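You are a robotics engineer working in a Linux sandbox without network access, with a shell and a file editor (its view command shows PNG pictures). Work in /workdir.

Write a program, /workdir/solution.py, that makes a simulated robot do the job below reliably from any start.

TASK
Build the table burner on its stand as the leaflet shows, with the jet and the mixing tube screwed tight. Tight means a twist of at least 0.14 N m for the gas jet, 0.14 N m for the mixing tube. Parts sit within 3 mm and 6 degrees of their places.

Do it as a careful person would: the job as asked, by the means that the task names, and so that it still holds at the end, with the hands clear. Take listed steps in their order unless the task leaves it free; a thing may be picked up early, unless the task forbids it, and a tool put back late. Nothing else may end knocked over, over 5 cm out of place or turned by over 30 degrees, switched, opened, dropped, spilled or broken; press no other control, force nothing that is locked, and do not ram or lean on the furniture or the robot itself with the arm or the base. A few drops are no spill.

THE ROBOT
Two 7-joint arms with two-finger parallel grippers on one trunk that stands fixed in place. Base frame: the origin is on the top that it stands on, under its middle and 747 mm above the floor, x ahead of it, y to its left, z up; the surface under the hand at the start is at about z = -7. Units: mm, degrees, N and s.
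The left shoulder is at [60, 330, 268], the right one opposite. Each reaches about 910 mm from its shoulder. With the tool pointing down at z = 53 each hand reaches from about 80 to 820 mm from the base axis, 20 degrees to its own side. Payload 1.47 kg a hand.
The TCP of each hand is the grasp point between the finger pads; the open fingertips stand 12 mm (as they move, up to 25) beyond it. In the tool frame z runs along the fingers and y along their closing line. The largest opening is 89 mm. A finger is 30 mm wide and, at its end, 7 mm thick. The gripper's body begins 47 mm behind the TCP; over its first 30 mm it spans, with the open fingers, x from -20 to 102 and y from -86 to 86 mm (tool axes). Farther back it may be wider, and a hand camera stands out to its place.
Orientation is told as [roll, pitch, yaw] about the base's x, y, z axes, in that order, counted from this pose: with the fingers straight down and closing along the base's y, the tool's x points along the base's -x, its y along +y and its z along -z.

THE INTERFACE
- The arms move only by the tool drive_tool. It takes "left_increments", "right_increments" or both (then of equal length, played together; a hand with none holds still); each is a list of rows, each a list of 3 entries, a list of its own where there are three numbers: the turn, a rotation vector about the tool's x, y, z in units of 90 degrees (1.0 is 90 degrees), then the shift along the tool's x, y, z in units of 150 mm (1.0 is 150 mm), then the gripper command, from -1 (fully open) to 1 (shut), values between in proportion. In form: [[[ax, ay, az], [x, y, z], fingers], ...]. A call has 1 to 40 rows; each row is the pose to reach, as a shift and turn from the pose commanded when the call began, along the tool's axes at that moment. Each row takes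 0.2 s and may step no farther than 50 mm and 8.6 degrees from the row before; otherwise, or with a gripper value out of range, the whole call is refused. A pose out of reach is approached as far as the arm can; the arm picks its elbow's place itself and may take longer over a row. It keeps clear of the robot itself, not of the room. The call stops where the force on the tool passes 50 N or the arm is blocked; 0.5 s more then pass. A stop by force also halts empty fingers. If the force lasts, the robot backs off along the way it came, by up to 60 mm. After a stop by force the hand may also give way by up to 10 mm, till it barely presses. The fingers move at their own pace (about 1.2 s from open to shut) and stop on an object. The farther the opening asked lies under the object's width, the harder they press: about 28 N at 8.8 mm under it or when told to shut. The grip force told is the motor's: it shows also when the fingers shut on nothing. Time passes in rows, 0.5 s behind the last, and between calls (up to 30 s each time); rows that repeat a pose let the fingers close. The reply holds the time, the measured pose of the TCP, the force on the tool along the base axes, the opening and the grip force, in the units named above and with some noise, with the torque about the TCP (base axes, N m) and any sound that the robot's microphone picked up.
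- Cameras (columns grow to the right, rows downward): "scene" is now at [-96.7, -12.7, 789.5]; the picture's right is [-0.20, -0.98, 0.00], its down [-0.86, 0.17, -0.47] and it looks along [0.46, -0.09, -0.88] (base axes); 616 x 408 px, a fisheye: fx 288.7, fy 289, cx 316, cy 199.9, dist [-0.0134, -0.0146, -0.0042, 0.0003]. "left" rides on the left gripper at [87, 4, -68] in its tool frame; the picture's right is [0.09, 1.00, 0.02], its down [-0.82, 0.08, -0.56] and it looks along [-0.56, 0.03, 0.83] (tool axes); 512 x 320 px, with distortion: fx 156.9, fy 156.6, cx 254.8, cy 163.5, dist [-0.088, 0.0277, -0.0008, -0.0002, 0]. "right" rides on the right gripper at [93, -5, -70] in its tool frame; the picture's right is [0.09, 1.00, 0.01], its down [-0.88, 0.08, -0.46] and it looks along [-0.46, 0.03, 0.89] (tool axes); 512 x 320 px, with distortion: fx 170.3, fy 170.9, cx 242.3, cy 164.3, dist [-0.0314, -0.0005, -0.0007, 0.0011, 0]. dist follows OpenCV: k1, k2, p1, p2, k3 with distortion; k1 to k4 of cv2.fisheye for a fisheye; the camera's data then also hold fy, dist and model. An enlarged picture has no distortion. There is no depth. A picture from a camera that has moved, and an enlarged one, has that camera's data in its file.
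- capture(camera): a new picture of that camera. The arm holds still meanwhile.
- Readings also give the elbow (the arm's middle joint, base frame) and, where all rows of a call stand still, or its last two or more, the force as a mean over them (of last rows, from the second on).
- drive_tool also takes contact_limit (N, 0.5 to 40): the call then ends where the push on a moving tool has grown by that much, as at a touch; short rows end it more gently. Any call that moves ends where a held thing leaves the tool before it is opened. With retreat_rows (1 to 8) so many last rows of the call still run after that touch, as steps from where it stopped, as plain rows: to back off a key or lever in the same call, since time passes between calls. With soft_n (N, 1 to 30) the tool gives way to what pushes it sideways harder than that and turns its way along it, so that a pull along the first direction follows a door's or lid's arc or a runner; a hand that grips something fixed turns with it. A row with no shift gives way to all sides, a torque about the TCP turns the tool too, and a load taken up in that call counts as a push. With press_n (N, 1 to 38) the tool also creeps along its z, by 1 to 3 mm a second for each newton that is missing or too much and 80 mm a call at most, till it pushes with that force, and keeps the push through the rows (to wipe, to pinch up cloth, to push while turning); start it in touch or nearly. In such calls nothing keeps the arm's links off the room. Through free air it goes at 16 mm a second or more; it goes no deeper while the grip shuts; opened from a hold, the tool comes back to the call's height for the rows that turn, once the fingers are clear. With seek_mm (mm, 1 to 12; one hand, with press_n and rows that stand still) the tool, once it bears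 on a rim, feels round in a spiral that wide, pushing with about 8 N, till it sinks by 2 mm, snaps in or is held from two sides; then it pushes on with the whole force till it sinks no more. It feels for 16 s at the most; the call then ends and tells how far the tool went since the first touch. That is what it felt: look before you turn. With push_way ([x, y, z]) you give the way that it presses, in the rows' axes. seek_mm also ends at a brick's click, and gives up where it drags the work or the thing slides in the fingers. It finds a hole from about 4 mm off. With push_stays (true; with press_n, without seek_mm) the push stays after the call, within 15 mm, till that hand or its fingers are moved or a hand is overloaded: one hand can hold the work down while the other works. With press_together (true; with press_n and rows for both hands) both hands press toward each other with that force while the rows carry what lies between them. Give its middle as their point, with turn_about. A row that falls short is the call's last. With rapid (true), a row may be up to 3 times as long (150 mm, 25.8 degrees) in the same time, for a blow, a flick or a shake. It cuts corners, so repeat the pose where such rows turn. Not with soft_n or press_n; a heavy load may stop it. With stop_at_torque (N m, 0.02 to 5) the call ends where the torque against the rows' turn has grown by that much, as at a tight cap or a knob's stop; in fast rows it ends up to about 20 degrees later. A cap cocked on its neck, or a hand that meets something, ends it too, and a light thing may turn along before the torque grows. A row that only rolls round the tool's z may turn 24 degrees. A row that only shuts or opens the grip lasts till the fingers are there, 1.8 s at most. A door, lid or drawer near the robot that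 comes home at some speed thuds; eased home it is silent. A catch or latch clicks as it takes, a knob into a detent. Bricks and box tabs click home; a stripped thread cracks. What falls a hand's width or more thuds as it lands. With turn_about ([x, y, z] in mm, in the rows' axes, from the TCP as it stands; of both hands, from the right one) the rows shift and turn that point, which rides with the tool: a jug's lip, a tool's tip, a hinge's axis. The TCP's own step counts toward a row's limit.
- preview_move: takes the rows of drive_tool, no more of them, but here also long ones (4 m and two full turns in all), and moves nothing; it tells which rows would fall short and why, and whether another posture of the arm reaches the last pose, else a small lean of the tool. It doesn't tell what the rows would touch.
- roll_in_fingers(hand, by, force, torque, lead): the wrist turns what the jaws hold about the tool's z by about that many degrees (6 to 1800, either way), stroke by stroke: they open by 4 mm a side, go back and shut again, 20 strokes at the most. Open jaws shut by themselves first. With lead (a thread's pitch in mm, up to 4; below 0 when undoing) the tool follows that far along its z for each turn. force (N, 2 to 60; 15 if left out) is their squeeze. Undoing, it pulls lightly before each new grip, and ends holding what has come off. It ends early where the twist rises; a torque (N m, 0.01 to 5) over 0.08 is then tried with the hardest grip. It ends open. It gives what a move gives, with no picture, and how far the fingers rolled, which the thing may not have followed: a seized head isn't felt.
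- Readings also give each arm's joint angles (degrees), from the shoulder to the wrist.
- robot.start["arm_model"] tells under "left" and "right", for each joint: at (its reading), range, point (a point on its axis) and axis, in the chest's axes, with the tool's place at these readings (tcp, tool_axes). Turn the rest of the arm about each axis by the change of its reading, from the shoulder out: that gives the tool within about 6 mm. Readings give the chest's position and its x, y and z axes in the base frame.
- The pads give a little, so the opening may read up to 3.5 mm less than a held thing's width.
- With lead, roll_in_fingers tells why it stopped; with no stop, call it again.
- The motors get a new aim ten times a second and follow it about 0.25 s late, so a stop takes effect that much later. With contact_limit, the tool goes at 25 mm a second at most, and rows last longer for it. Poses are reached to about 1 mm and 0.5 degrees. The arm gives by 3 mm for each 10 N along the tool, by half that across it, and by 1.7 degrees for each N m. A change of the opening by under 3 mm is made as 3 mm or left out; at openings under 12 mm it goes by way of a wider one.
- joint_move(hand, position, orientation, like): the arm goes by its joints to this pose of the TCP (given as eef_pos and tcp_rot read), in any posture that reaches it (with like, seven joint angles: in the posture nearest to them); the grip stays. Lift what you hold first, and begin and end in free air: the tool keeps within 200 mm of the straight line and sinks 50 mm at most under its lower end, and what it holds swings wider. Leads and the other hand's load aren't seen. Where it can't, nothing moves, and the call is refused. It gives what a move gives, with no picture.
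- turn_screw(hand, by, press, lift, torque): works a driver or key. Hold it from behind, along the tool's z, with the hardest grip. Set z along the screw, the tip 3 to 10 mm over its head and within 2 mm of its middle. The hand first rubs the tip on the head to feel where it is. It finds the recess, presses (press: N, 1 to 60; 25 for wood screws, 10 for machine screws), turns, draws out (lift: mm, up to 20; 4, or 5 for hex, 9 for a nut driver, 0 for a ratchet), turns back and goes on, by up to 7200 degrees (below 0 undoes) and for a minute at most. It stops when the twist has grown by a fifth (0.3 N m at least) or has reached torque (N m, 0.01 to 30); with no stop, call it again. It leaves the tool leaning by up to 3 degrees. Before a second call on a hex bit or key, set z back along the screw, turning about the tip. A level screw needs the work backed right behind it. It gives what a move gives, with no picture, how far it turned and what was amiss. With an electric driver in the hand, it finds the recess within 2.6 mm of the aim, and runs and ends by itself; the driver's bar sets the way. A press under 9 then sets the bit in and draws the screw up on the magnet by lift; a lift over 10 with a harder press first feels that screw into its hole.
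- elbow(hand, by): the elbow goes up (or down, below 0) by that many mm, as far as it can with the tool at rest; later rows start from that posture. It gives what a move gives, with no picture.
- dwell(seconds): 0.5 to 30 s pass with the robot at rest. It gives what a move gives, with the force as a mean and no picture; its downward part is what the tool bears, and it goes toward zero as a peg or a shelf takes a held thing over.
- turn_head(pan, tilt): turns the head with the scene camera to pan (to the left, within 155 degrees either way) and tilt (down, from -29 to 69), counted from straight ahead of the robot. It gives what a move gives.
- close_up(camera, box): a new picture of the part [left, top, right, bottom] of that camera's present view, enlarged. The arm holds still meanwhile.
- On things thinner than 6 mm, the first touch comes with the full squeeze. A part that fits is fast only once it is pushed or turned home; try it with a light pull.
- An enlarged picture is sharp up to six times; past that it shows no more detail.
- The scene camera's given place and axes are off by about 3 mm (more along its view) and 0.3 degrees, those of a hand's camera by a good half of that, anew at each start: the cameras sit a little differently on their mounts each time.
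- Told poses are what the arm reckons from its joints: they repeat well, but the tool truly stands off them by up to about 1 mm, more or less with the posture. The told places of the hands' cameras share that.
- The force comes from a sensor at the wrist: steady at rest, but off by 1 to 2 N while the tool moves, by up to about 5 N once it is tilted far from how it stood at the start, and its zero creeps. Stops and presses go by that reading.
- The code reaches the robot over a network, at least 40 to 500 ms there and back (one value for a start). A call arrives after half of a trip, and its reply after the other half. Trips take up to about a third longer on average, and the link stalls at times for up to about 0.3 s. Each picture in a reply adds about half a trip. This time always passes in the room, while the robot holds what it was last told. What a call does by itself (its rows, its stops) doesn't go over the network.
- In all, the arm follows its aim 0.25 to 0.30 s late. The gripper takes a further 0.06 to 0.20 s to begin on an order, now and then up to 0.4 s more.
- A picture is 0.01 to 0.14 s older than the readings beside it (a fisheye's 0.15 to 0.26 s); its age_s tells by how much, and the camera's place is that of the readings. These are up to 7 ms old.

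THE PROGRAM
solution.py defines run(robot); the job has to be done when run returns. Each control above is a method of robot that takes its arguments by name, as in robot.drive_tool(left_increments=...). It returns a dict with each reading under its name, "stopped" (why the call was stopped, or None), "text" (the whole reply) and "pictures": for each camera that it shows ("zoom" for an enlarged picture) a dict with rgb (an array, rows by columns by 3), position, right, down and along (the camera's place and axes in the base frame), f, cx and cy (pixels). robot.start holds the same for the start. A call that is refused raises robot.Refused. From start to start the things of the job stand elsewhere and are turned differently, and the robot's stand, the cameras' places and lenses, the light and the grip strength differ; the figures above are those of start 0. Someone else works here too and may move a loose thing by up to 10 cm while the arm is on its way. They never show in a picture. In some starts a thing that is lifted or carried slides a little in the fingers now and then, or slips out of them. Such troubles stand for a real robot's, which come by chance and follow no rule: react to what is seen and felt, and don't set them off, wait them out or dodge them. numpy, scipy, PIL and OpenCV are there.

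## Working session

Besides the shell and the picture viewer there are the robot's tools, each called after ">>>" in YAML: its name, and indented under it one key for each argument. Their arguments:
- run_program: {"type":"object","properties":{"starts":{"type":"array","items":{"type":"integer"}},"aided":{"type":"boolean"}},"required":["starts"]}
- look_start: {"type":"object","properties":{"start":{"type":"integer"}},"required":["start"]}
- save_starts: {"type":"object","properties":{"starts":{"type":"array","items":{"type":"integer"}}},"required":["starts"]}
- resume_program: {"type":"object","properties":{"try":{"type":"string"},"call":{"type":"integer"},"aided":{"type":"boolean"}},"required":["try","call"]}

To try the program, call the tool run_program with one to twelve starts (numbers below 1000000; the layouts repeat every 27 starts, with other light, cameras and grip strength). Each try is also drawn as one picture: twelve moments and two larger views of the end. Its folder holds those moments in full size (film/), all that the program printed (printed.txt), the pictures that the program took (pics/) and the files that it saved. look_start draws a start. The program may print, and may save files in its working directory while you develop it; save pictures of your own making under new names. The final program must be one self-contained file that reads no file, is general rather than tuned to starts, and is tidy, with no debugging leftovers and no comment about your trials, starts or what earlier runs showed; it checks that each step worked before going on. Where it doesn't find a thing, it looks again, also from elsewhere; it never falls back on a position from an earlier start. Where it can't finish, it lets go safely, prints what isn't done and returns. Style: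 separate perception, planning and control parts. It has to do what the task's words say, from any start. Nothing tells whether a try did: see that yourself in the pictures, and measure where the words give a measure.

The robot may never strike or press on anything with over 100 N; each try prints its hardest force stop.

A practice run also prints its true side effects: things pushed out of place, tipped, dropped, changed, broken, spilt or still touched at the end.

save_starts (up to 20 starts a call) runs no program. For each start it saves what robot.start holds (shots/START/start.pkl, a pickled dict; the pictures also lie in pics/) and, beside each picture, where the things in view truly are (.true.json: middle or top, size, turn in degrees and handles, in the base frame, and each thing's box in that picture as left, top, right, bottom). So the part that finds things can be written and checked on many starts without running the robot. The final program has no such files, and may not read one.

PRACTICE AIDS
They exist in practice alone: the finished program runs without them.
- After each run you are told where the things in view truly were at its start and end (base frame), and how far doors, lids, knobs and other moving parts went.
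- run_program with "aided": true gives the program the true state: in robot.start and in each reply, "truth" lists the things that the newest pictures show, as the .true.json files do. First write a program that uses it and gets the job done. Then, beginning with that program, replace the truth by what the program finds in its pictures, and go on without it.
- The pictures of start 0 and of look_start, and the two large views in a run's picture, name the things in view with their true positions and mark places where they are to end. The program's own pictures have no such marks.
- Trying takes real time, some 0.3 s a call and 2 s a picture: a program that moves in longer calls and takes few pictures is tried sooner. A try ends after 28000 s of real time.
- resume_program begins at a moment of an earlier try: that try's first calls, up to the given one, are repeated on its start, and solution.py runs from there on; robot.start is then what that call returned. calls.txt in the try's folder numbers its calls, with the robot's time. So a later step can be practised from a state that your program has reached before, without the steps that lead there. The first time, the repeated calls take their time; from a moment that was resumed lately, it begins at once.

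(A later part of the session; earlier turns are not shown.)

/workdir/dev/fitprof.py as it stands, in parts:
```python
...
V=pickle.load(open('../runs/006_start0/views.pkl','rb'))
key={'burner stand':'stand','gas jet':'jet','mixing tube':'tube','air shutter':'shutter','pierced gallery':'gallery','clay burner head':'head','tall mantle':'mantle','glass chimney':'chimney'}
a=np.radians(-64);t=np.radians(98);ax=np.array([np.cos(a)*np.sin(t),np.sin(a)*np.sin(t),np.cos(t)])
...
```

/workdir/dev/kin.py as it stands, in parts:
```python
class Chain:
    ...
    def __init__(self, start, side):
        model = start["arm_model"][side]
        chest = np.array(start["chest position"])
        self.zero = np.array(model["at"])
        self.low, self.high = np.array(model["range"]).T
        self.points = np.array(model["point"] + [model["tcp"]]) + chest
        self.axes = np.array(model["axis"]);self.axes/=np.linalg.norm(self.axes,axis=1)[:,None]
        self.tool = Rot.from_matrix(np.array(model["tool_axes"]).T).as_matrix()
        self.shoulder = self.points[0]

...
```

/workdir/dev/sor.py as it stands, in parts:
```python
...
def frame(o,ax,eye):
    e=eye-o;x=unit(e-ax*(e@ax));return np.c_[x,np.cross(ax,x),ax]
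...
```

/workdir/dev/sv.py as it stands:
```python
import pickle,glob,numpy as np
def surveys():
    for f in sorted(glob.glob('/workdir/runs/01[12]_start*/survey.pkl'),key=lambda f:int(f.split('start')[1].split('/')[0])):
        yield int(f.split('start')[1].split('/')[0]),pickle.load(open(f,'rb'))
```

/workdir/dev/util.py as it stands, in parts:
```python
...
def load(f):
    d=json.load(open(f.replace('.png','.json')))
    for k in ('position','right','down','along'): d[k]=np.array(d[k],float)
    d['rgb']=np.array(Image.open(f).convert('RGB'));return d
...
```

View /workdir/pics/a.png

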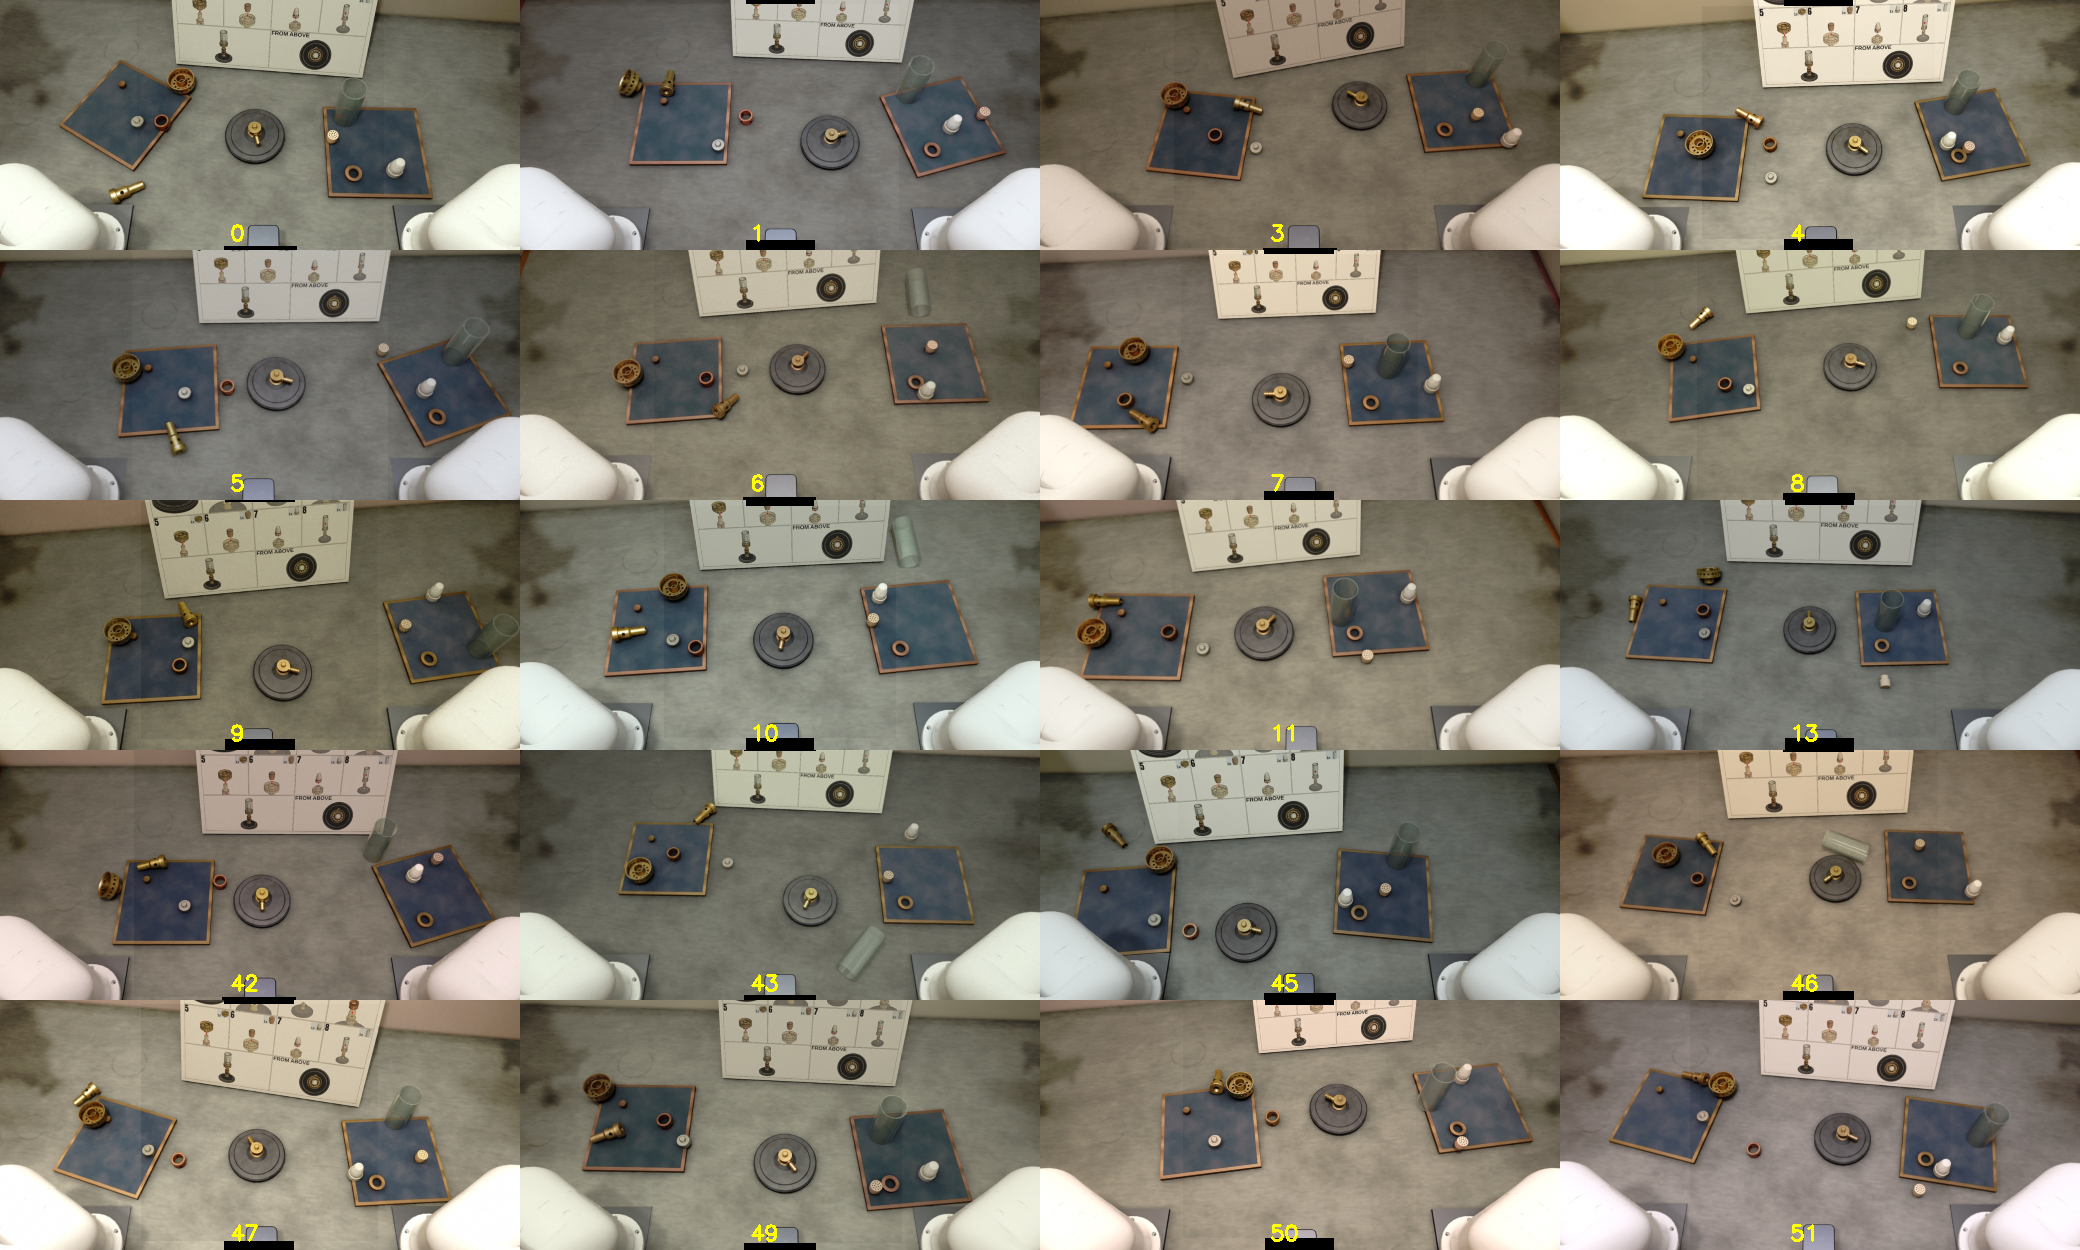

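```bash
mkdir -p /workdir/dev/src && cd /workdir/dev && cat > src/10_head.py <<'E'
"""Builds the table burner on its stand.

The file has five parts: the catalog of what is known about the parts, perception (pictures to
poses), planning (poses to collision-free arm postures), control (postures to robot calls) and
the job, which ties them together. Lengths are in mm and angles in degrees.
"""
import itertools
import math
from dataclasses import dataclass, field

import cv2
import numpy as np
from scipy.spatial import ConvexHull
from scipy.spatial.transform import Rotation

UP = np.array([0.0, 0.0, 1.0])
SIDES = ("left", "right")


class Setback(Exception):
    """A step did not work out; it may be tried again."""


def unit(vectors):
    vectors = np.asarray(vectors, float)
    return vectors / np.maximum(np.linalg.norm(vectors, axis=-1, keepdims=True), 1e-12)


def direction(azimuth, tilt=90.0):
    """The unit vector that leans from the vertical by tilt toward an azimuth."""
    azimuth, tilt = math.radians(azimuth), math.radians(tilt)
    return np.array([math.cos(azimuth) * math.sin(tilt), math.sin(azimuth) * math.sin(tilt), math.cos(tilt)])


def angle_between(first, second):
    return math.degrees(math.acos(np.clip(unit(first) @ unit(second), -1, 1)))


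def turn_about(axis, angle):
    return Rotation.from_rotvec(unit(axis) * angle, degrees=True).as_matrix()


def grid_around(centre, reach, step):
    """Points of a level square grid."""
    ticks = step * np.arange(-round(reach / step), round(reach / step) + 1)
    x, y = np.meshgrid(ticks, ticks)
    return centre + np.c_[x.ravel(), y.ravel(), np.zeros(x.size)]


@dataclass(frozen=True, eq=False)
class Frame:
    """A rigid pose. A part's frame has its origin in the middle of the foot and z along the axis."""
    origin: np.ndarray
    axes: np.ndarray = field(default_factory=lambda: np.eye(3))

    @classmethod
    def along(cls, origin, axis, toward=(0.6, 0.5, 0.4)):
        """The frame with z along axis, and x as near to toward as that allows."""
        axis = unit(axis)
        across = unit(np.cross(axis, toward))
        return cls(np.asarray(origin, float), np.c_[np.cross(across, axis), across, axis])

    @property
    def axis(self):
        return self.axes[:, 2]

    def __matmul__(self, other):
        return Frame(self.to_world(other.origin), self.axes @ other.axes)

    def inverse(self):
        return Frame(-self.origin @ self.axes, self.axes.T)

    def to_world(self, points):
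        return self.origin + points @ self.axes.T

    def to_local(self, points):
        return (points - self.origin) @ self.axes

    def at(self, height):
        return self.origin + height * self.axis

    def shifted(self, shift):
        return Frame(self.origin + shift, self.axes)

    def distance_to(self, other):
        return float(np.linalg.norm(other.origin - self.origin))

    def turn_to(self, other):
        """The rotation vector, in this frame's axes, that leads to the other frame."""
        return Rotation.from_matrix(self.axes.T @ other.axes).as_rotvec(degrees=True)

    def angle_to(self, other):
        return float(np.linalg.norm(self.turn_to(other)))

    def toward(self, other, share):
        turn = Rotation.from_rotvec(share * self.turn_to(other), degrees=True).as_matrix()
        return Frame(self.origin + share * (other.origin - self.origin), self.axes @ turn)


E
cat > src/20_catalog.py <<'E'
# ----------------------------------------------------------------------------------------------
# Catalog: the parts at their nominal size. The true size is measured and applied as a scale.
# ----------------------------------------------------------------------------------------------

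@dataclass(frozen=True)
class Part:
    name: str
    outline: tuple          # closed (radius, height) section of the solid of revolution
    tint: tuple = None      # log red/green, blue/green and brightness against the table; None for glass


BRASS, STEEL, COPPER = (0.25, -0.8, 0.0), (0.0, 0.03, 0.15), (0.6, -0.4, -0.6)
CLAY, WHITE, WOOD, IRON = (0.12, -0.12, 0.35), (0.02, 0.02, 0.5), (0.35, -0.4, -0.2), (0.0, 0.1, -0.45)

STAND = Part("burner stand",
             ((0, 0), (60.8, 0), (62.2, 1.9), (62.3, 10.8), (59.4, 13.9), (50.2, 15), (48.3, 16.9), (22.1, 18.9),
              (14.1, 24), (14.1, 26), (11, 28.1), (11, 40), (13, 41.1), (13, 44.1), (5, 44.1), (5, 51.1),
              (4, 52.2), (0, 52.2)), IRON)
JET = Part("gas jet",
           ((5, 0), (12.3, 0), (13.1, 0.7), (13.1, 12.1), (12.3, 13), (6, 13), (6, 20.1), (4.9, 21.1), (0, 21.1),
            (0, 10), (5, 10)), STEEL)
TUBE = Part("mixing tube",
            ((6, 0), (14.3, 0), (15, 0.7), (15, 10.2), (14.3, 11), (11.1, 11), (11.1, 31.2), (8, 35.1), (8, 62.4),
             (7.3, 63.2), (6.3, 63.2)), BRASS)
SHUTTER = Part("air shutter",
               ((11.4, 0), (14.4, 0), (14.4, 15), (15, 15.5), (15, 19.4), (14.5, 20), (11.4, 20)), COPPER)
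GALLERY = Part("pierced gallery",
               ((8.5, 0), (11.6, 0), (11.6, 13), (28, 15.1), (27.8, 31.5), (29.2, 34), (27.1, 34), (25.5, 31),
                (25.5, 18), (11.6, 18), (11.6, 36), (10, 36), (9, 34.8)), BRASS)
HEAD = Part("clay burner head",
            ((0, 0), (8.1, 0), (8.6, 0.7), (8.5, 10), (11.1, 10), (11.1, 24.6), (10.1, 25.8), (0, 26)), CLAY)
MANTLE = Part("tall mantle",
              ((11.5, 0), (15, 0), (15, 13), (13.5, 13), (13, 24.5), (11.1, 35.6), (8.6, 45.8), (0, 52), (0, 47),
               (11.5, 13)), WHITE)
CHIMNEY = Part("glass chimney", ((22.4, 0), (24.9, 0), (24.9, 110), (22.4, 110)))
PEG = Part("board peg", ((0, 0), (7.5, 0), (7.5, 12), (0, 12)), WOOD)
RING = Part("board ring", ((10, 0), (17, 0), (17, 8), (10, 8)), WOOD)

BUILD_ORDER = (JET, TUBE, SHUTTER, GALLERY, HEAD, MANTLE, CHIMNEY)
BOARD_SIDE, BOARD_HEIGHT = 200.0, 10.0


E
cat > src/30_perception.py <<'E'
# ----------------------------------------------------------------------------------------------
# Perception: the edges that a solid of revolution would show are matched with a picture's edges.
# ----------------------------------------------------------------------------------------------

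class Solid:
    """One part, or several stacked on a common axis, at true size."""

    def __init__(self, heights, scale):
        """heights maps each part to the nominal height of its foot."""
        outlines = [scale * (np.array(part.outline, float) + (0, height)) for part, height in heights.items()]
        sides = [np.roll(outline, -1, 0) - outline for outline in outlines]
        self.corners, self.sides = np.concatenate(outlines), np.concatenate(sides)
        self.sharp = np.concatenate([np.sum(unit(s) * unit(np.roll(s, 1, 0)), 1) < 0.94 for s in sides])
        self.sharp &= self.corners[:, 0] > 0
        self.opaque = np.concatenate([[part.tint is not None] * len(part.outline) for part in heights])
        self.radius, self.length = self.corners.max(0)

    def depth_under_middle(self, axis):
        """How far the lowest point lies under the middle of the axis."""
        radii, heights = self.corners.T
        return float(np.max(radii * np.hypot(axis[0], axis[1]) - (heights - self.length / 2) * axis[2]))

    def resting_tilts(self):
        """The tilts, other than upright and upside down, at which it can lie on a level top."""
        section = np.r_[self.corners, self.corners * (-1, 1)]
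        hull = ConvexHull(section)
        spans = np.linalg.norm(np.diff(section[hull.simplices], axis=1)[:, 0], axis=1)
        return [math.degrees(math.atan2(outward, -upward))
                for (outward, upward, _), span in zip(hull.equations, spans) if outward > 0.2 and span > 9]

    def hides(self, points, eye):
        """Which points it hides from the eye; all in its own frame."""
        corners, sides = self.corners[self.opaque], self.sides[self.opaque]
        rays = unit(eye - points)
        rise = np.where(abs(sides[:, 1]) < 1e-3, 1e-3, sides[:, 1])
        slope = sides[:, 0] / rise
        radius, growth = corners[:, 0] + slope * (points[:, 2:] - corners[:, 1]), slope * rays[:, 2:]
        a = np.sum(rays[:, :2] ** 2, 1, keepdims=True) - growth ** 2
        b = np.sum(points[:, :2] * rays[:, :2], 1, keepdims=True) - radius * growth
        c = np.sum(points[:, :2] ** 2, 1, keepdims=True) - radius ** 2
        square = b * b - a * c
        travel = (np.multiply.outer((-1, 1), np.sqrt(np.maximum(square, 0))) - b) / (a + 1e-15)
        share = (points[:, 2:] + travel * rays[:, 2:] - corners[:, 1]) / rise
        return np.any((square >= 0) & (travel > 0.3) & (share >= 0) & (share <= 1), axis=(0, 2))

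    def edges(self, pose, eye, step):
        """Points on the rims and silhouettes that the eye sees, and the edges' directions there."""
        facing = Frame.along(pose.origin, pose.axis, eye - pose.origin)
        eye = facing.to_local(eye)
        rims = self.corners[self.sharp]
        rim, share = spread_evenly(np.clip(2 * np.pi * rims[:, 0] / step, 8, 160))
        round_angle = 2 * np.pi * share

        walls = (abs(self.sides[:, 1]) > 1.5) & (2 * self.corners[:, 0] + self.sides[:, 0] > 0)
        starts, sides = self.corners[walls], self.sides[walls]
        grazing = (starts[:, 0] + (eye[2] - starts[:, 1]) * sides[:, 0] / sides[:, 1]) / max(eye[0], 1e-6)
        counts = np.maximum(np.hypot(*sides.T) * unit(eye)[0] / step, 1) * (abs(grazing) < 1)
        wall, share = spread_evenly(counts)
        on_wall, wall_angle = starts[wall] + share[:, None] * sides[wall], np.arccos(grazing[wall])

        section, angle = np.r_[rims[rim], on_wall, on_wall], np.r_[round_angle, wall_angle, -wall_angle]
        lengthwise = np.r_[np.zeros((len(rim), 2)), sides[wall], sides[wall]]
        around = np.arange(len(angle)) < len(rim)
        cos, sin = np.cos(angle), np.sin(angle)
        points = np.c_[section[:, 0] * cos, section[:, 0] * sin, section[:, 1]]
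        ways = np.c_[lengthwise[:, 0] * cos - around * sin, lengthwise[:, 0] * sin + around * cos, lengthwise[:, 1]]
        seen = ~self.hides(points, eye)
        return facing.to_world(points[seen]), unit(ways[seen]) @ facing.axes.T


def spread_evenly(counts):
    """For so many samples on each item: the item's index and the share along it, for every sample."""
    counts = counts.astype(int)
    items = np.repeat(np.arange(len(counts)), counts)
    return items, (np.arange(len(items)) - (np.cumsum(counts) - counts)[items] + 0.5) / counts[items]


class View:
    """An undistorted picture, its camera's pose and its field of oriented edges."""
    BINS = 12

    def __init__(self, picture, correction=Frame(np.zeros(3))):
        self.rgb = picture["rgb"]
        self.camera = camera_frame(picture) @ correction
        self.eye = self.camera.origin
        self.focal, self.centre = picture["f"], np.array([picture["cx"], picture["cy"]])
        self.size = np.array(self.rgb.shape[1::-1])
        smooth = cv2.GaussianBlur(np.log(self.rgb.astype(np.float32) + 40), (0, 0), 0.8)
        dx, dy = cv2.Scharr(smooth, -1, 1, 0) / 32, cv2.Scharr(smooth, -1, 0, 1) / 32
        doubled = np.dstack([(dx * dx - dy * dy).mean(2), 2 * (dx * dy).mean(2)])
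        contrast = np.sqrt(np.linalg.norm(doubled, axis=2, keepdims=True)) + 1e-6
        self.field = doubled / (contrast * (contrast + 0.025))
        self._widened = {}

    def project(self, points):
        local = self.camera.to_local(points)
        return self.centre + self.focal * local[..., :2] / np.maximum(local[..., 2:], 1)

    def cast(self, pixels, height):
        """Where the rays through pixels meet a level plane."""
        rays = np.c_[(pixels - self.centre) / self.focal, np.ones(len(pixels))] @ self.camera.axes.T
        return self.eye + rays * (height - self.eye[2]) / rays[:, 2:]

    def shows(self, points):
        pixels = self.project(points)
        return np.all((pixels > 2) & (pixels < self.size - 3), axis=-1)

    def index(self, points):
        pixels = np.clip(np.rint(self.project(points)), 0, self.size - 1).astype(int)
        return pixels[..., 1], pixels[..., 0]

    def pixel_size(self, point):
        return self.camera.to_local(point)[2] / self.focal

    def normals(self, points, ways):
        return unit((self.project(points + 0.01 * ways) - self.project(points))[:, ::-1] * (1, -1))

    def widened_edges(self, radius):
        """For each edge direction, the strength of the best such edge within radius pixels."""
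        if radius not in self._widened:
            strength = np.linalg.norm(self.field, axis=2)
            kernel = cv2.getStructuringElement(cv2.MORPH_ELLIPSE, (2 * radius + 1,) * 2)
            layers = []
            for angle in 2 * np.pi * np.arange(self.BINS) / self.BINS:
                aligned = self.field @ np.float32([np.cos(angle), np.sin(angle)])
                layer = cv2.dilate(np.maximum(2 * aligned - strength, 0), kernel)
                layers.append(np.pad((255 * layer[1:-1, 1:-1]).astype(np.uint8), 1))
            self._widened[radius] = np.stack(layers)
        return self._widened[radius]

    def nearest_edges(self, pixels, normals, spread):
        """The offset along each normal to the likeliest parallel edge, and a weight for that edge."""
        reach = math.ceil(2.5 * spread) + 1
        offsets = np.arange(-reach, reach + 0.1, 0.5)
        probes = (pixels[:, None] + offsets[:, None] * normals[:, None]).astype(np.float32)
        found = cv2.remap(self.field, probes, None, cv2.INTER_CUBIC)
        x, y = normals[:, :1], normals[:, 1:]
        aligned = found[..., 0] * (x * x - y * y) + found[..., 1] * 2 * x * y
        before, here, after = aligned[:, :-2], aligned[:, 1:-1], aligned[:, 2:]
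        peak = (here > before) & (here >= after) & (here > 0.7 * np.linalg.norm(found[:, 1:-1], axis=2))
        places = offsets[1:-1] + peak * 0.25 * (after - before) / np.maximum(2 * here - before - after, 1e-6)
        weights = peak * here * np.exp(-0.25 * (places / spread) ** 2)
        best = np.arange(len(pixels)), weights.argmax(1)
        return places[best], weights[best]

    def tints(self):
        """Log red/green, blue/green and brightness of each pixel, against the picture's prevailing colour."""
        logs = np.log(cv2.GaussianBlur(self.rgb.astype(np.float32), (0, 0), 1.5) + 4)
        red, green, blue = logs.transpose(2, 0, 1)
        tints = np.dstack([red - green, blue - green, green])
        return tints - np.median(tints[self.rgb[..., 1] > 30], axis=0)


def camera_frame(picture):
    axes = np.c_[picture["right"], picture["down"], picture["along"]]
    return Frame(np.array(picture["position"], float), Rotation.from_matrix(axes).as_matrix())


def stitch(pictures):
    """Joins enlarged pictures that one camera took from one place."""
    focal = max(picture["f"] for picture in pictures)
    corners = np.array([(np.array(corner) - (picture["cx"], picture["cy"])) * focal / picture["f"]
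                        for picture in pictures for corner in ((0, 0), picture["rgb"].shape[1::-1])])
    centre, size = -corners.min(0), tuple(int(extent) for extent in np.ptp(corners, axis=0))
    total = 0
    for picture in pictures:
        gain = focal / picture["f"]
        warp = np.c_[gain * np.eye(2), centre - gain * np.array([picture["cx"], picture["cy"]])]
        weight = np.outer(*(np.bartlett(count + 2)[1:-1] for count in picture["rgb"].shape[:2]))[..., None]
        layers = np.dstack([picture["rgb"] * weight, weight]).astype(np.float32)
        total = total + cv2.warpAffine(layers, warp, size, flags=cv2.INTER_CUBIC)
    rgb = np.clip(total[..., :3] / np.maximum(total[..., 3:], 1e-9), 0, 255)
    return dict(pictures[0], rgb=rgb, f=focal, cx=centre[0], cy=centre[1])


@dataclass
class Sighting:
    pose: Frame
    score: float            # mean strength of the picture's edges along the expected ones, 0 to 1


def fit(view, solid, pose, slack, spreads=(1.5, 1.5, 1, 1, 0.7, 0.7, 0.5, 0.5, 0.4), keep=None):
    """Moves pose until the solid's edges lie on the picture's.

    slack is how far the pose may plausibly be off: sideways, in height and in tilt.
    """
    stiffness = np.array([slack[0], slack[0], slack[1]] + [math.radians(slack[2])] * 3) ** -2.0
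    start, change, score = pose, np.zeros(6), 0.0
    for spread in spreads:
        middle = pose.at(solid.length / 2)
        pixel = view.pixel_size(middle)
        points, ways = solid.edges(pose, view.eye, 2.0)
        usable = view.shows(points) & (keep(points) if keep else True)
        if usable.sum() < 20:
            return Sighting(pose, 0.0)
        points, ways = points[usable], ways[usable]
        normals = view.normals(points, ways)
        offsets, weights = view.nearest_edges(view.project(points), normals, max(spread / pixel, 0.6))
        local = view.camera.to_local(points)
        across = np.c_[normals, -np.sum(normals * local[:, :2], 1) / local[:, 2]] @ view.camera.axes.T
        rows = np.c_[across, np.cross(points - middle, across)] * (weights / spread)[:, None]
        misses = offsets * local[:, 2] / view.focal * weights / spread
        change += np.linalg.solve(rows.T @ rows + np.diag(stiffness), rows.T @ misses - stiffness * change)
        axes = Rotation.from_rotvec(change[3:]).as_matrix() @ start.axes
        pose = Frame(start.at(solid.length / 2) + change[:3] - axes[:, 2] * solid.length / 2, axes)
        score = float(weights.mean())
    return Sighting(pose, score)


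def scan(view, solid, axis, middles, step, keep=None):
    """Rough edge scores of the solid at many neighbouring places, step apart."""
    centre = middles.mean(0)
    points, ways = solid.edges(Frame.along(centre - axis * solid.length / 2, axis), view.eye, solid.radius / 4)
    if keep:
        points, ways = points[keep(points)], ways[keep(points)]
    normals = view.normals(points, ways)
    bins = np.rint(np.arctan2(normals[:, 1], normals[:, 0]) / np.pi * View.BINS).astype(int) % View.BINS
    layers = view.widened_edges(max(1, round(0.4 * step / view.pixel_size(centre))))
    return layers[(bins, *view.index(points + (middles - centre)[:, None]))].mean(1) / 255


def likeness(tints, part):
    """How well each tint suits the part's material, 0 to 1."""
    if part.tint is None:
        return np.ones(tints.shape[:-1], np.float32)
    tint = np.float32(part.tint)
    leeway = np.float32([0.07, 0.08, 0.3]) + np.float32([0.15, 0.3, 0.5]) * np.hypot(*tint[:2])
    return np.exp(-0.5 * np.sum(((tints - tint) / leeway) ** 2, -1))


E
cat > build.sh <<'E'
#!/bin/bash
cd /workdir/dev; cat src/[0-9]*.py > sol.py
E
chmod +x build.sh; ./build.sh
cat > t2.py <<'E'
from sol import *
from sv import surveys
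import time,pickle
np.set_printoptions(precision=2,suppress=True,linewidth=200)
res={};GT={}
for n,s in surveys():
    v=View(stitch(s['z4']));T={t['name']:t for t in s['truth']};tn=v.tints()
    scale=T['glass chimney']['size'][2]/110
    for part in (STAND,)+BUILD_ORDER:
        t=T[part.name];so=Solid({part:0},scale);c=np.array(t['centre'])
        best=[]
        for az in ([0] if t['tilt']<5 else range(0,360,8)):
            ax=direction(az,t['tilt']);g=grid_around(c,14,2);sc=scan(v,so,ax,g,2);best+=[(sc[i],ax,g[i]) for i in np.argsort(-sc)[:3]]
        best.sort(key=lambda b:-b[0])
        f=max((fit(v,so,Frame.along(m-ax*so.length/2,ax),(5,1,0.1 if t['tilt']<5 else 5)) for _,ax,m in best[:4]),key=lambda f:f.score)
        pts,_=so.edges(f.pose,v.eye,2);mid=f.pose.at(so.length/2);col=tn[v.index(mid+(pts-mid)*0.85)]
        res.setdefault(part.name,[]).append(np.r_[n,best[0][0],f.score,mid-c,np.median(col,0),likeness(col,part).mean()])
        GT[n,part.name]=(f.pose.origin,f.pose.axis)
for k,r in res.items():
    r=np.array(r);print(k);print('  min',r.min(0)[1:]);print('  med',np.median(r,0)[1:]);print('  max',r.max(0)[1:])
pickle.dump(GT,open('gt.pkl','wb'))
E
time python3 t2.py
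```

```text
burner stand
  min [ 0.74  0.64 -5.45 -5.97 -8.18 -0.02  0.02 -0.42  0.37]
  med [ 0.8   0.72  1.67 -0.86 -4.26  0.01  0.06 -0.23  0.57]
  max [ 0.84  0.77  9.45  6.53  1.99  0.03  0.09 -0.04  0.68]
gas jet
  min [ 0.71  0.57 -7.69 -6.27 -1.1  -0.03 -0.05  0.14  0.47]
  med [ 0.8   0.66 -0.33 -0.82 -0.42  0.01  0.    0.27  0.63]
  max [0.85 0.73 6.34 6.77 0.43 0.04 0.04 0.47 0.81]
mixing tube
  min [ 0.52  0.39 -7.58 -6.48 -1.41  0.14 -0.89 -0.72  0.28]
  med [ 0.62  0.51  0.   -0.86 -0.7   0.22 -0.59 -0.37  0.45]
  max [ 0.7   0.59  6.81  7.01  0.36  0.4  -0.39 -0.13  0.67]
air shutter
  min [ 0.8   0.63 -6.97 -5.97 -2.    0.26 -0.51 -0.71  0.12]
  med [ 0.83  0.7   0.64 -0.66 -0.92  0.34 -0.21 -0.34  0.23]
  max [ 0.87  0.76  6.95  6.37  0.5   0.45 -0.13  0.01  0.4 ]
pierced gallery
  min [ 0.57  0.43 -9.05 -5.43 -4.1   0.2  -0.89 -0.96  0.24]
  med [ 0.81  0.62  0.69 -0.81 -2.23  0.3  -0.57 -0.5   0.43]
  max [ 0.86  0.71  8.38  6.59  1.22  0.37 -0.43 -0.26  0.68]
clay burner head
  min [ 0.65  0.46 -7.83 -5.77 -0.39  0.03 -0.18  0.18  0.44]
  med [ 0.83  0.69 -0.13 -0.52  0.12  0.09 -0.09  0.35  0.58]
  max [0.88 0.76 8.92 9.52 0.55 0.16 0.01 0.54 0.74]
tall mantle
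  min [ 0.7   0.58 -8.92 -5.54 -0.56  0.   -0.06  0.09  0.44]
  med [ 0.81  0.69  0.31 -0.76  0.15  0.03 -0.01  0.19  0.53]
  max [ 0.85  0.75 10.35 10.03  1.05  0.06  0.04  0.32  0.66]
glass chimney
  min [ 0.39  0.27 -7.01 -5.36 -4.24 -0.14 -0.05 -0.53  1.  ]
  med [ 0.56  0.44  0.58 -0.43 -1.75 -0.06 -0.01 -0.25  1.  ]
  max [ 0.6   0.5  11.75  8.52  1.79 -0.03  0.1   0.17  1.  ]
real	0m12.410s
user	0m12.713s
sys	0m0.352s
```

```bash
cd /workdir/dev && python3 - <<'E'
import re
s=open('src/30_perception.py').read()
s=s.replace("""        smooth = cv2.GaussianBlur(np.log(self.rgb.astype(np.float32) + 40), (0, 0), 0.8)
        dx, dy = cv2.Scharr(smooth, -1, 1, 0) / 32, cv2.Scharr(smooth, -1, 0, 1) / 32
""","""        smooth = cv2.GaussianBlur(self.rgb.astype(np.float32), (0, 0), 0.8)
        level = 32 * (cv2.GaussianBlur(smooth, (0, 0), 6) + 40)
        dx, dy = cv2.Scharr(smooth, -1, 1, 0) / level, cv2.Scharr(smooth, -1, 0, 1) / level
""")
open('src/30_perception.py','w').write(s)
s=open('src/20_catalog.py').read()
s=re.sub(r"BRASS, STEEL.*\nCLAY.*\n","""BRASS, STEEL, COPPER = (0.26, -0.6, -0.35), (0.01, 0.0, 0.27), (0.42, -0.3, -0.35)
CLAY, WHITE, WOOD, IRON = (0.1, -0.1, 0.38), (0.03, -0.01, 0.3), (0.28, -0.3, -0.25), (0.01, 0.06, -0.23)
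""",s)
open('src/20_catalog.py','w').write(s)
E
cat > src/35_survey.py <<'E'
@dataclass
class Slab:
    """A rectangular footprint on the table; x of its frame points away from the robot."""
    frame: Frame
    depth: float
    width: float

    def outside_by(self, points):
        local = self.frame.to_local(points)
        return np.maximum(abs(local[..., 0]) - self.depth / 2, abs(local[..., 1]) - self.width / 2)


class Bench:
    """What is known about the workplace."""

    def __init__(self):
        self.scale, self.table = 1.0, -5.0
        self.boards, self.leaflet = [], None
        self.poses = {}                 # the parts and fixtures that stand by themselves
        self.stack = {STAND: 0.0}       # nominal foot height of each part that is built in

    def solid(self, part):
        return Solid(self.stack if part is STAND else {part: 0.0}, self.scale)

    def middle(self, part):
        return self.poses[part].at(self.solid(part).length / 2)

    def ground(self, points):
        """The height of the table or board under each point."""
        on_board = np.zeros(points.shape[:-1], bool)
        for board in self.boards:
            on_board |= board.outside_by(points) < 0
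        return self.table + on_board * BOARD_HEIGHT * self.scale


class Survey:
    """Finds things in a view of the whole table or a large part of it."""
    REGION = ((40, 680), (-660, 660))
    STEP, TILE, SHORTLIST = 2.5, 80.0, 8

    def __init__(self, view, bench):
        self.view, self.bench, self.tints = view, bench, view.tints()
        x, y = np.meshgrid(*(np.arange(low, high, self.STEP) for low, high in self.REGION))
        spots = np.c_[x.ravel(), y.ravel(), np.full(x.size, bench.table)]
        self.spots = spots[view.shows(spots)]
        self.pixel = view.pixel_size(self.spots.mean(0))

    def _patches(self, mask, thinnest, height):
        """The convex outlines, on a level plane, of the mask's patches; largest first."""
        kernel = np.ones((round(thinnest / self.pixel) | 1,) * 2, np.uint8)
        opened = cv2.morphologyEx(mask.astype(np.uint8), cv2.MORPH_OPEN, kernel)
        contours, _ = cv2.findContours(opened, cv2.RETR_EXTERNAL, cv2.CHAIN_APPROX_SIMPLE)
        return [self.view.cast(cv2.approxPolyDP(contour, 4, True)[:, 0], height)
                for contour in sorted(contours, key=cv2.contourArea, reverse=True)
                if cv2.contourArea(contour) * self.pixel ** 2 > 100 ** 2]

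    def boards(self):
        felt = self.tints[..., 1] - self.tints[..., 0] > 0.14
        side, found = BOARD_SIDE * self.bench.scale, []
        for outline in self._patches(felt, 8, self.bench.table + BOARD_HEIGHT)[:2]:
            centre, _, angle = cv2.minAreaRect(outline[:, :2].astype(np.float32))
            found.append(Slab(Frame(np.r_[centre, self.bench.table], turn_about(UP, angle)), side, side))
        return found

    def leaflet(self):
        """The leaflet's footprint, from the lower edge of its sheet."""
        for outline in self._patches(self.tints[..., 2] > 0.25, 5, self.bench.table):
            spans = np.roll(outline, -1, 0) - outline
            middles = outline + spans / 2
            for k in np.argsort(middles[:, 0]):
                width = np.linalg.norm(spans[k])
                if 250 < width < 550 and abs(spans[k, 1]) > 0.8 * width:
                    away = unit(np.cross(spans[k], UP)) * np.sign(spans[k, 1])
                    depth = LEAFLET_DEPTH * width
                    return Slab(Frame.along(middles[k] + away * depth / 2, UP, away), depth, width)
        return None

    def _likely_spots(self, part, solid):
        """The places where the picture has edges and the part's colour, and nothing else is known to be."""
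        window = (round(2.4 * solid.radius / self.pixel) | 1,) * 2
        edgy = np.linalg.norm(self.view.field, axis=2) > (0.5 if part.tint else 0.3)
        evidence = cv2.blur(edgy * likeness(self.tints, part), window)
        spots = self.spots.copy()
        spots[:, 2] = self.bench.ground(spots)
        spots = spots[evidence[self.view.index(spots + UP * min(solid.radius, solid.length / 2))] > 0.04]
        if self.bench.leaflet:
            spots = spots[self.bench.leaflet.outside_by(spots) > 0]
        for other, pose in self.bench.poses.items():
            if other is not part and other.tint:
                spots = spots[self.bench.solid(other).distance(pose, spots + 5 * UP) > 3]
        return spots

    def _rate(self, part, solid, sighting):
        middle = sighting.pose.at(solid.length / 2)
        points, _ = solid.edges(sighting.pose, self.view.eye, 2.0)
        tint = np.median(self.tints[self.view.index(middle + 0.85 * (points - middle))], axis=0)
        return Sighting(sighting.pose, sighting.score * float(0.5 + 0.5 * likeness(tint, part)))

    def sightings(self, part, tilts):
        """The best matches for the part at any of the tilts, best first."""
        solid = self.bench.solid(part)
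        spots = self._likely_spots(part, solid)
        tiles = np.floor(spots[:, :2] / self.TILE) @ (1, 1000)
        turns = round(solid.length * 0.7) + 10
        axes = [direction(360 * k / turns, tilt) for tilt in tilts for k in range(turns if tilt % 180 else 1)]
        rough = []
        for tile, axis in itertools.product(np.unique(tiles), axes):
            middles = spots[tiles == tile] + UP * solid.depth_under_middle(axis)
            scores = scan(self.view, solid, axis, middles, self.STEP)
            rough += [(scores[k], middles[k], axis) for k in np.argsort(-scores)[:2]]
        rough.sort(key=lambda entry: -entry[0])
        found = []
        for _, middle, axis in rough[:self.SHORTLIST]:
            pose = Frame.along(middle - axis * solid.length / 2, axis)
            slack = (5, 1, 0.1 if abs(axis[2]) > 0.99 else 8)
            found.append(self._rate(part, solid, fit(self.view, solid, pose, slack)))
        return sorted(found, key=lambda sighting: -sighting.score)


E
python3 - <<'E'
s=open('/workdir/dev/src/30_perception.py').read()
s=s.replace('''    def resting_tilts(self):''','''    def distance(self, pose, points):
        """How far each point is from its surface; bores and hollows count as filled."""
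        local = pose.to_local(points)
        radial, height = np.hypot(local[..., :1], local[..., 1:2]), local[..., 2:]
        outer = self.sides[:, 1] > 0.9
        starts, ends = self.corners[outer], (self.corners + self.sides)[outer]
        sideways = radial - np.maximum(starts[:, 0], ends[:, 0])
        lengthwise = np.maximum(starts[:, 1] - height, height - ends[:, 1])
        outside = np.hypot(np.maximum(sideways, 0), np.maximum(lengthwise, 0))
        return np.min(outside + np.minimum(np.maximum(sideways, lengthwise), 0), axis=-1)

    def resting_tilts(self):''')
open('/workdir/dev/src/30_perception.py','w').write(s)
s=open('/workdir/dev/src/20_catalog.py').read()
s=s.replace("200.0, 10.0\n","200.0, 10.0\nLEAFLET_DEPTH, LEAFLET_HEIGHT = 0.458, 0.633        # as shares of its width\n")
open('/workdir/dev/src/20_catalog.py','w').write(s)
E
./build.sh
cat > t3.py <<'E'
from sol import *
from sv import surveys
import time,pickle
np.set_printoptions(precision=2,suppress=True,linewidth=200)
GT=pickle.load(open('gt.pkl','rb'))
res={}
for n,s in surveys():
    v=View(stitch(s['z4']));T={t['name']:t for t in s['truth']}
    b=Bench();b.scale=T['glass chimney']['size'][2]/110;b.table=T['burner stand']['foot_top_z'][0]
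    S=Survey(v,b);b.leaflet=S.leaflet();b.boards=S.boards()
    off=(GT[n,STAND.name][0]-T['burner stand']['centre'])[:2]
    L=T['table burner leaflet'];l=b.leaflet
    bs=[t for t in s['truth'] if 'board' in t['name']]
    print(n,'leaf',None if l is None else (np.round(l.frame.origin[:2]-off-L['centre'][:2]),round(l.width-L['size'][0]),round(math.degrees(math.atan2(l.frame.axes[1,0],l.frame.axes[0,0]))-L['yaw']-90)),
      'boards',[min((round(np.linalg.norm(x.frame.origin[:2]-off-t['centre'][:2])),round((math.degrees(math.atan2(x.frame.axes[1,0],x.frame.axes[0,0]))-t['yaw']+45)%90-45)) for t in bs) for x in b.boards])
    for part in (STAND,GALLERY,TUBE,RING,SHUTTER,MANTLE,HEAD,JET,PEG,CHIMNEY):
        so=b.solid(part);t0=time.time()
        f=S.sightings(part,[0]);t1=time.time()
        if part.name in T and part is not STAND: f+=S.sightings(part,so.resting_tilts()+[180])
        f.sort(key=lambda x:-x.score);t2=time.time()
        if part.name in T:
            o,a=GT[n,part.name];good=lambda x:np.linalg.norm(x.pose.at(so.length/2)-o-a*so.length/2)<13 and (angle_between(a,x.pose.axis)<20 or part is CHIMNEY and angle_between(a,x.pose.axis)>160)
            b.poses[part]=Frame.along(o,a)
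        else:
            good=lambda x:x.pose.distance_to(f[0].pose)<8
            b.poses[part]=f[0].pose
        bad=[x for x in f if not good(x)]
        res.setdefault(part.name,[]).append([n,max([x.score for x in f if good(x)]+[0]),bad[0].score if bad else 0,t1-t0,t2-t1])
        if bad and bad[0].score>res[part.name][-1][1]-0.03 and part is not PEG: print('   ',part.name,np.array(res[part.name][-1]),bad[0].pose.origin,bad[0].pose.axis,'gt',b.poses[part].origin,b.poses[part].axis)
for k,r in res.items():
    r=np.array(r);print(k,r[:,3:].mean(0));print('  true ',r[:,1]);print('  false',r[:,2])
E
time python3 t3.py
```

```text
Still running in the background as job /tmp/bash_jobs.1000/35c420e46b6d (pid 2628).
```

```bash
cat /tmp/bash_jobs.1000/35c420e46b6d/stdout; top -bn1 | head -12; nproc
```

```text
top - 08:45:02 up  1:01,  0 users,  load average: 1.10, 0.94, 0.52
Tasks: 83 total, 2 running, 81 sleep, 0 d-sleep, 0 stopped, 0 zombie
%Cpu(s): 50.0 us,  0.0 sy,  0.0 ni, 50.0 id,  0.0 wa,  0.0 hi,  0.0 si,  0.0 st 
MiB Mem :   3984.7 total,   3213.9 free,    715.7 used,    274.5 buff/cache     
MiB Swap:      0.0 total,      0.0 free,      0.0 used.   3269.1 avail Mem 

  PID USER      PR  NI    VIRT    RES    SHR S  %CPU  %MEM     TIME+ COMMAND
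 2636 agent     20   0  921680 470120  50592 R  99.3  11.5  10:04.33 python3.13
    1 root      10 -10   65448  13200   9960 S   0.0   0.3   0:09.60 process_a+
    2 root      20   0       0      0      0 S   0.0   0.0   0:00.00 kthreadd
    3 root      20   0       0      0      0 S   0.0   0.0   0:00.00 pool_work+
    4 root       0 -20       0      0      0 I   0.0   0.0   0:00.00 kworker/R+
2
```

```bash
kill -- -$(cat /tmp/bash_jobs.1000/35c420e46b6d/pid); cd /workdir/dev && cat > t4.py <<'E'
from sol import *
from sv import surveys
import time,pickle
np.set_printoptions(precision=2,suppress=True,linewidth=200)
GT=pickle.load(open('gt.pkl','rb'))
res={}
for n,s in surveys():
    v=View(stitch(s['z4']));T={t['name']:t for t in s['truth']}
    b=Bench();b.scale=T['glass chimney']['size'][2]/110;b.table=T['burner stand']['foot_top_z'][0]
    S=Survey(v,b);b.leaflet=S.leaflet();b.boards=S.boards()
    spots=S.spots[b.leaflet.outside_by(S.spots)>0] if b.leaflet else S.spots
    if not b.leaflet: print('no leaflet',n)
    for part in (STAND,)+BUILD_ORDER:
        solid=b.solid(part)
        window = (round(2.4 * solid.radius / S.pixel) | 1,) * 2
        edgy = np.linalg.norm(v.field, axis=2) > (0.5 if part.tint else 0.3)
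        ev = cv2.blur(edgy * likeness(S.tints, part), window)
        o,a=GT[n,part.name];m=o+a*solid.length/2;m[2]=b.ground(m)+min(solid.radius,solid.length/2)
        e=ev[v.index(m)];al=ev[v.index(spots+UP*min(solid.radius,solid.length/2))]
        res.setdefault(part.name,[]).append([e,(al>e).sum(),(al>0.04).sum(),(al>0.1).sum(),len(al)])
for k,r in res.items():
    r=np.array(r);print(k,r.min(0),np.median(r,0),r.max(0))
E
time python3 t4.py
```

```text
no leaflet 10
no leaflet 47
burner stand [     0.13     39.    10855.      819.   119120.  ] [     0.15     87.5   24195.5    1396.   123442.  ] [     0.18    146.    43111.     4585.   134908.  ]
gas jet [     0.25      1.    14555.     6580.   119120.  ] [     0.31    175.5   20265.    10837.5  123442.  ] [     0.43   2069.    32469.    19141.   134908.  ]
mixing tube [     0.25     81.     4972.     1686.   119120.  ] [     0.31    373.    11529.     2931.5  123442.  ] [     0.49    866.    15630.     5653.   134908.  ]
air shutter [     0.13      0.     4039.       87.   119120.  ] [     0.21     25.5    7460.5     942.5  123442.  ] [     0.28    614.    12187.     4038.   134908.  ]
pierced gallery [     0.2      0.    4090.    1556.  119120. ] [     0.27     29.    10949.     2105.   123442.  ] [     0.33    193.    18740.     2944.   134908.  ]
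clay burner head [     0.17      0.     9615.     1207.   119120.  ] [     0.35     32.5   16800.5    3713.   123442.  ] [     0.48   2186.    26862.    10666.   134908.  ]
tall mantle [     0.28      0.    14323.     6262.   119120.  ] [     0.37      8.    20525.5   11215.   123442.  ] [     0.44    733.    32818.    19674.   134908.  ]
glass chimney [     0.39    903.    96794.    72425.   119120.  ] [     0.64   2882.   115846.5  102901.   123442.  ] [     0.75  23526.   126129.   120814.   134908.  ]
real	0m13.262s
user	0m23.650s
sys	0m0.104s
```

```bash
cd /workdir/dev && python3 - <<'E'
s=open('src/30_perception.py').read()
s=s.replace("""        contrast = np.sqrt(np.linalg.norm(doubled, axis=2, keepdims=True)) + 1e-6
        self.field = doubled / (contrast * (contrast + 0.025))
""","""        self.field = doubled / (np.linalg.norm(doubled, axis=2, keepdims=True) + self.FAINT_EDGE ** 2)
""").replace("    BINS = 12\n","    BINS = 12               # edge directions told apart in a scan\n    FAINT_EDGE = 0.025      # relative change of brightness per pixel that counts as half an edge\n")
open('src/30_perception.py','w').write(s)
E
./build.sh; python3 - <<'E'
from sol import *
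from util import *
import pickle
ims=[]
for f in ('011_start10','012_start47'):
    s=pickle.load(open(f'../runs/{f}/survey.pkl','rb'));v=View(stitch(s['z4']));t=v.tints()
    e=np.linalg.norm(v.field,axis=2)
    ims+=[cv2.resize(np.dstack([e*255,e*255,np.maximum(e*255,(t[...,2]>0.25)*150)]).astype(np.uint8),None,fx=.8,fy=.8,interpolation=cv2.INTER_AREA)]
tile(ims,1,'../pics/a.png')
E
```

```text
(no output)
```

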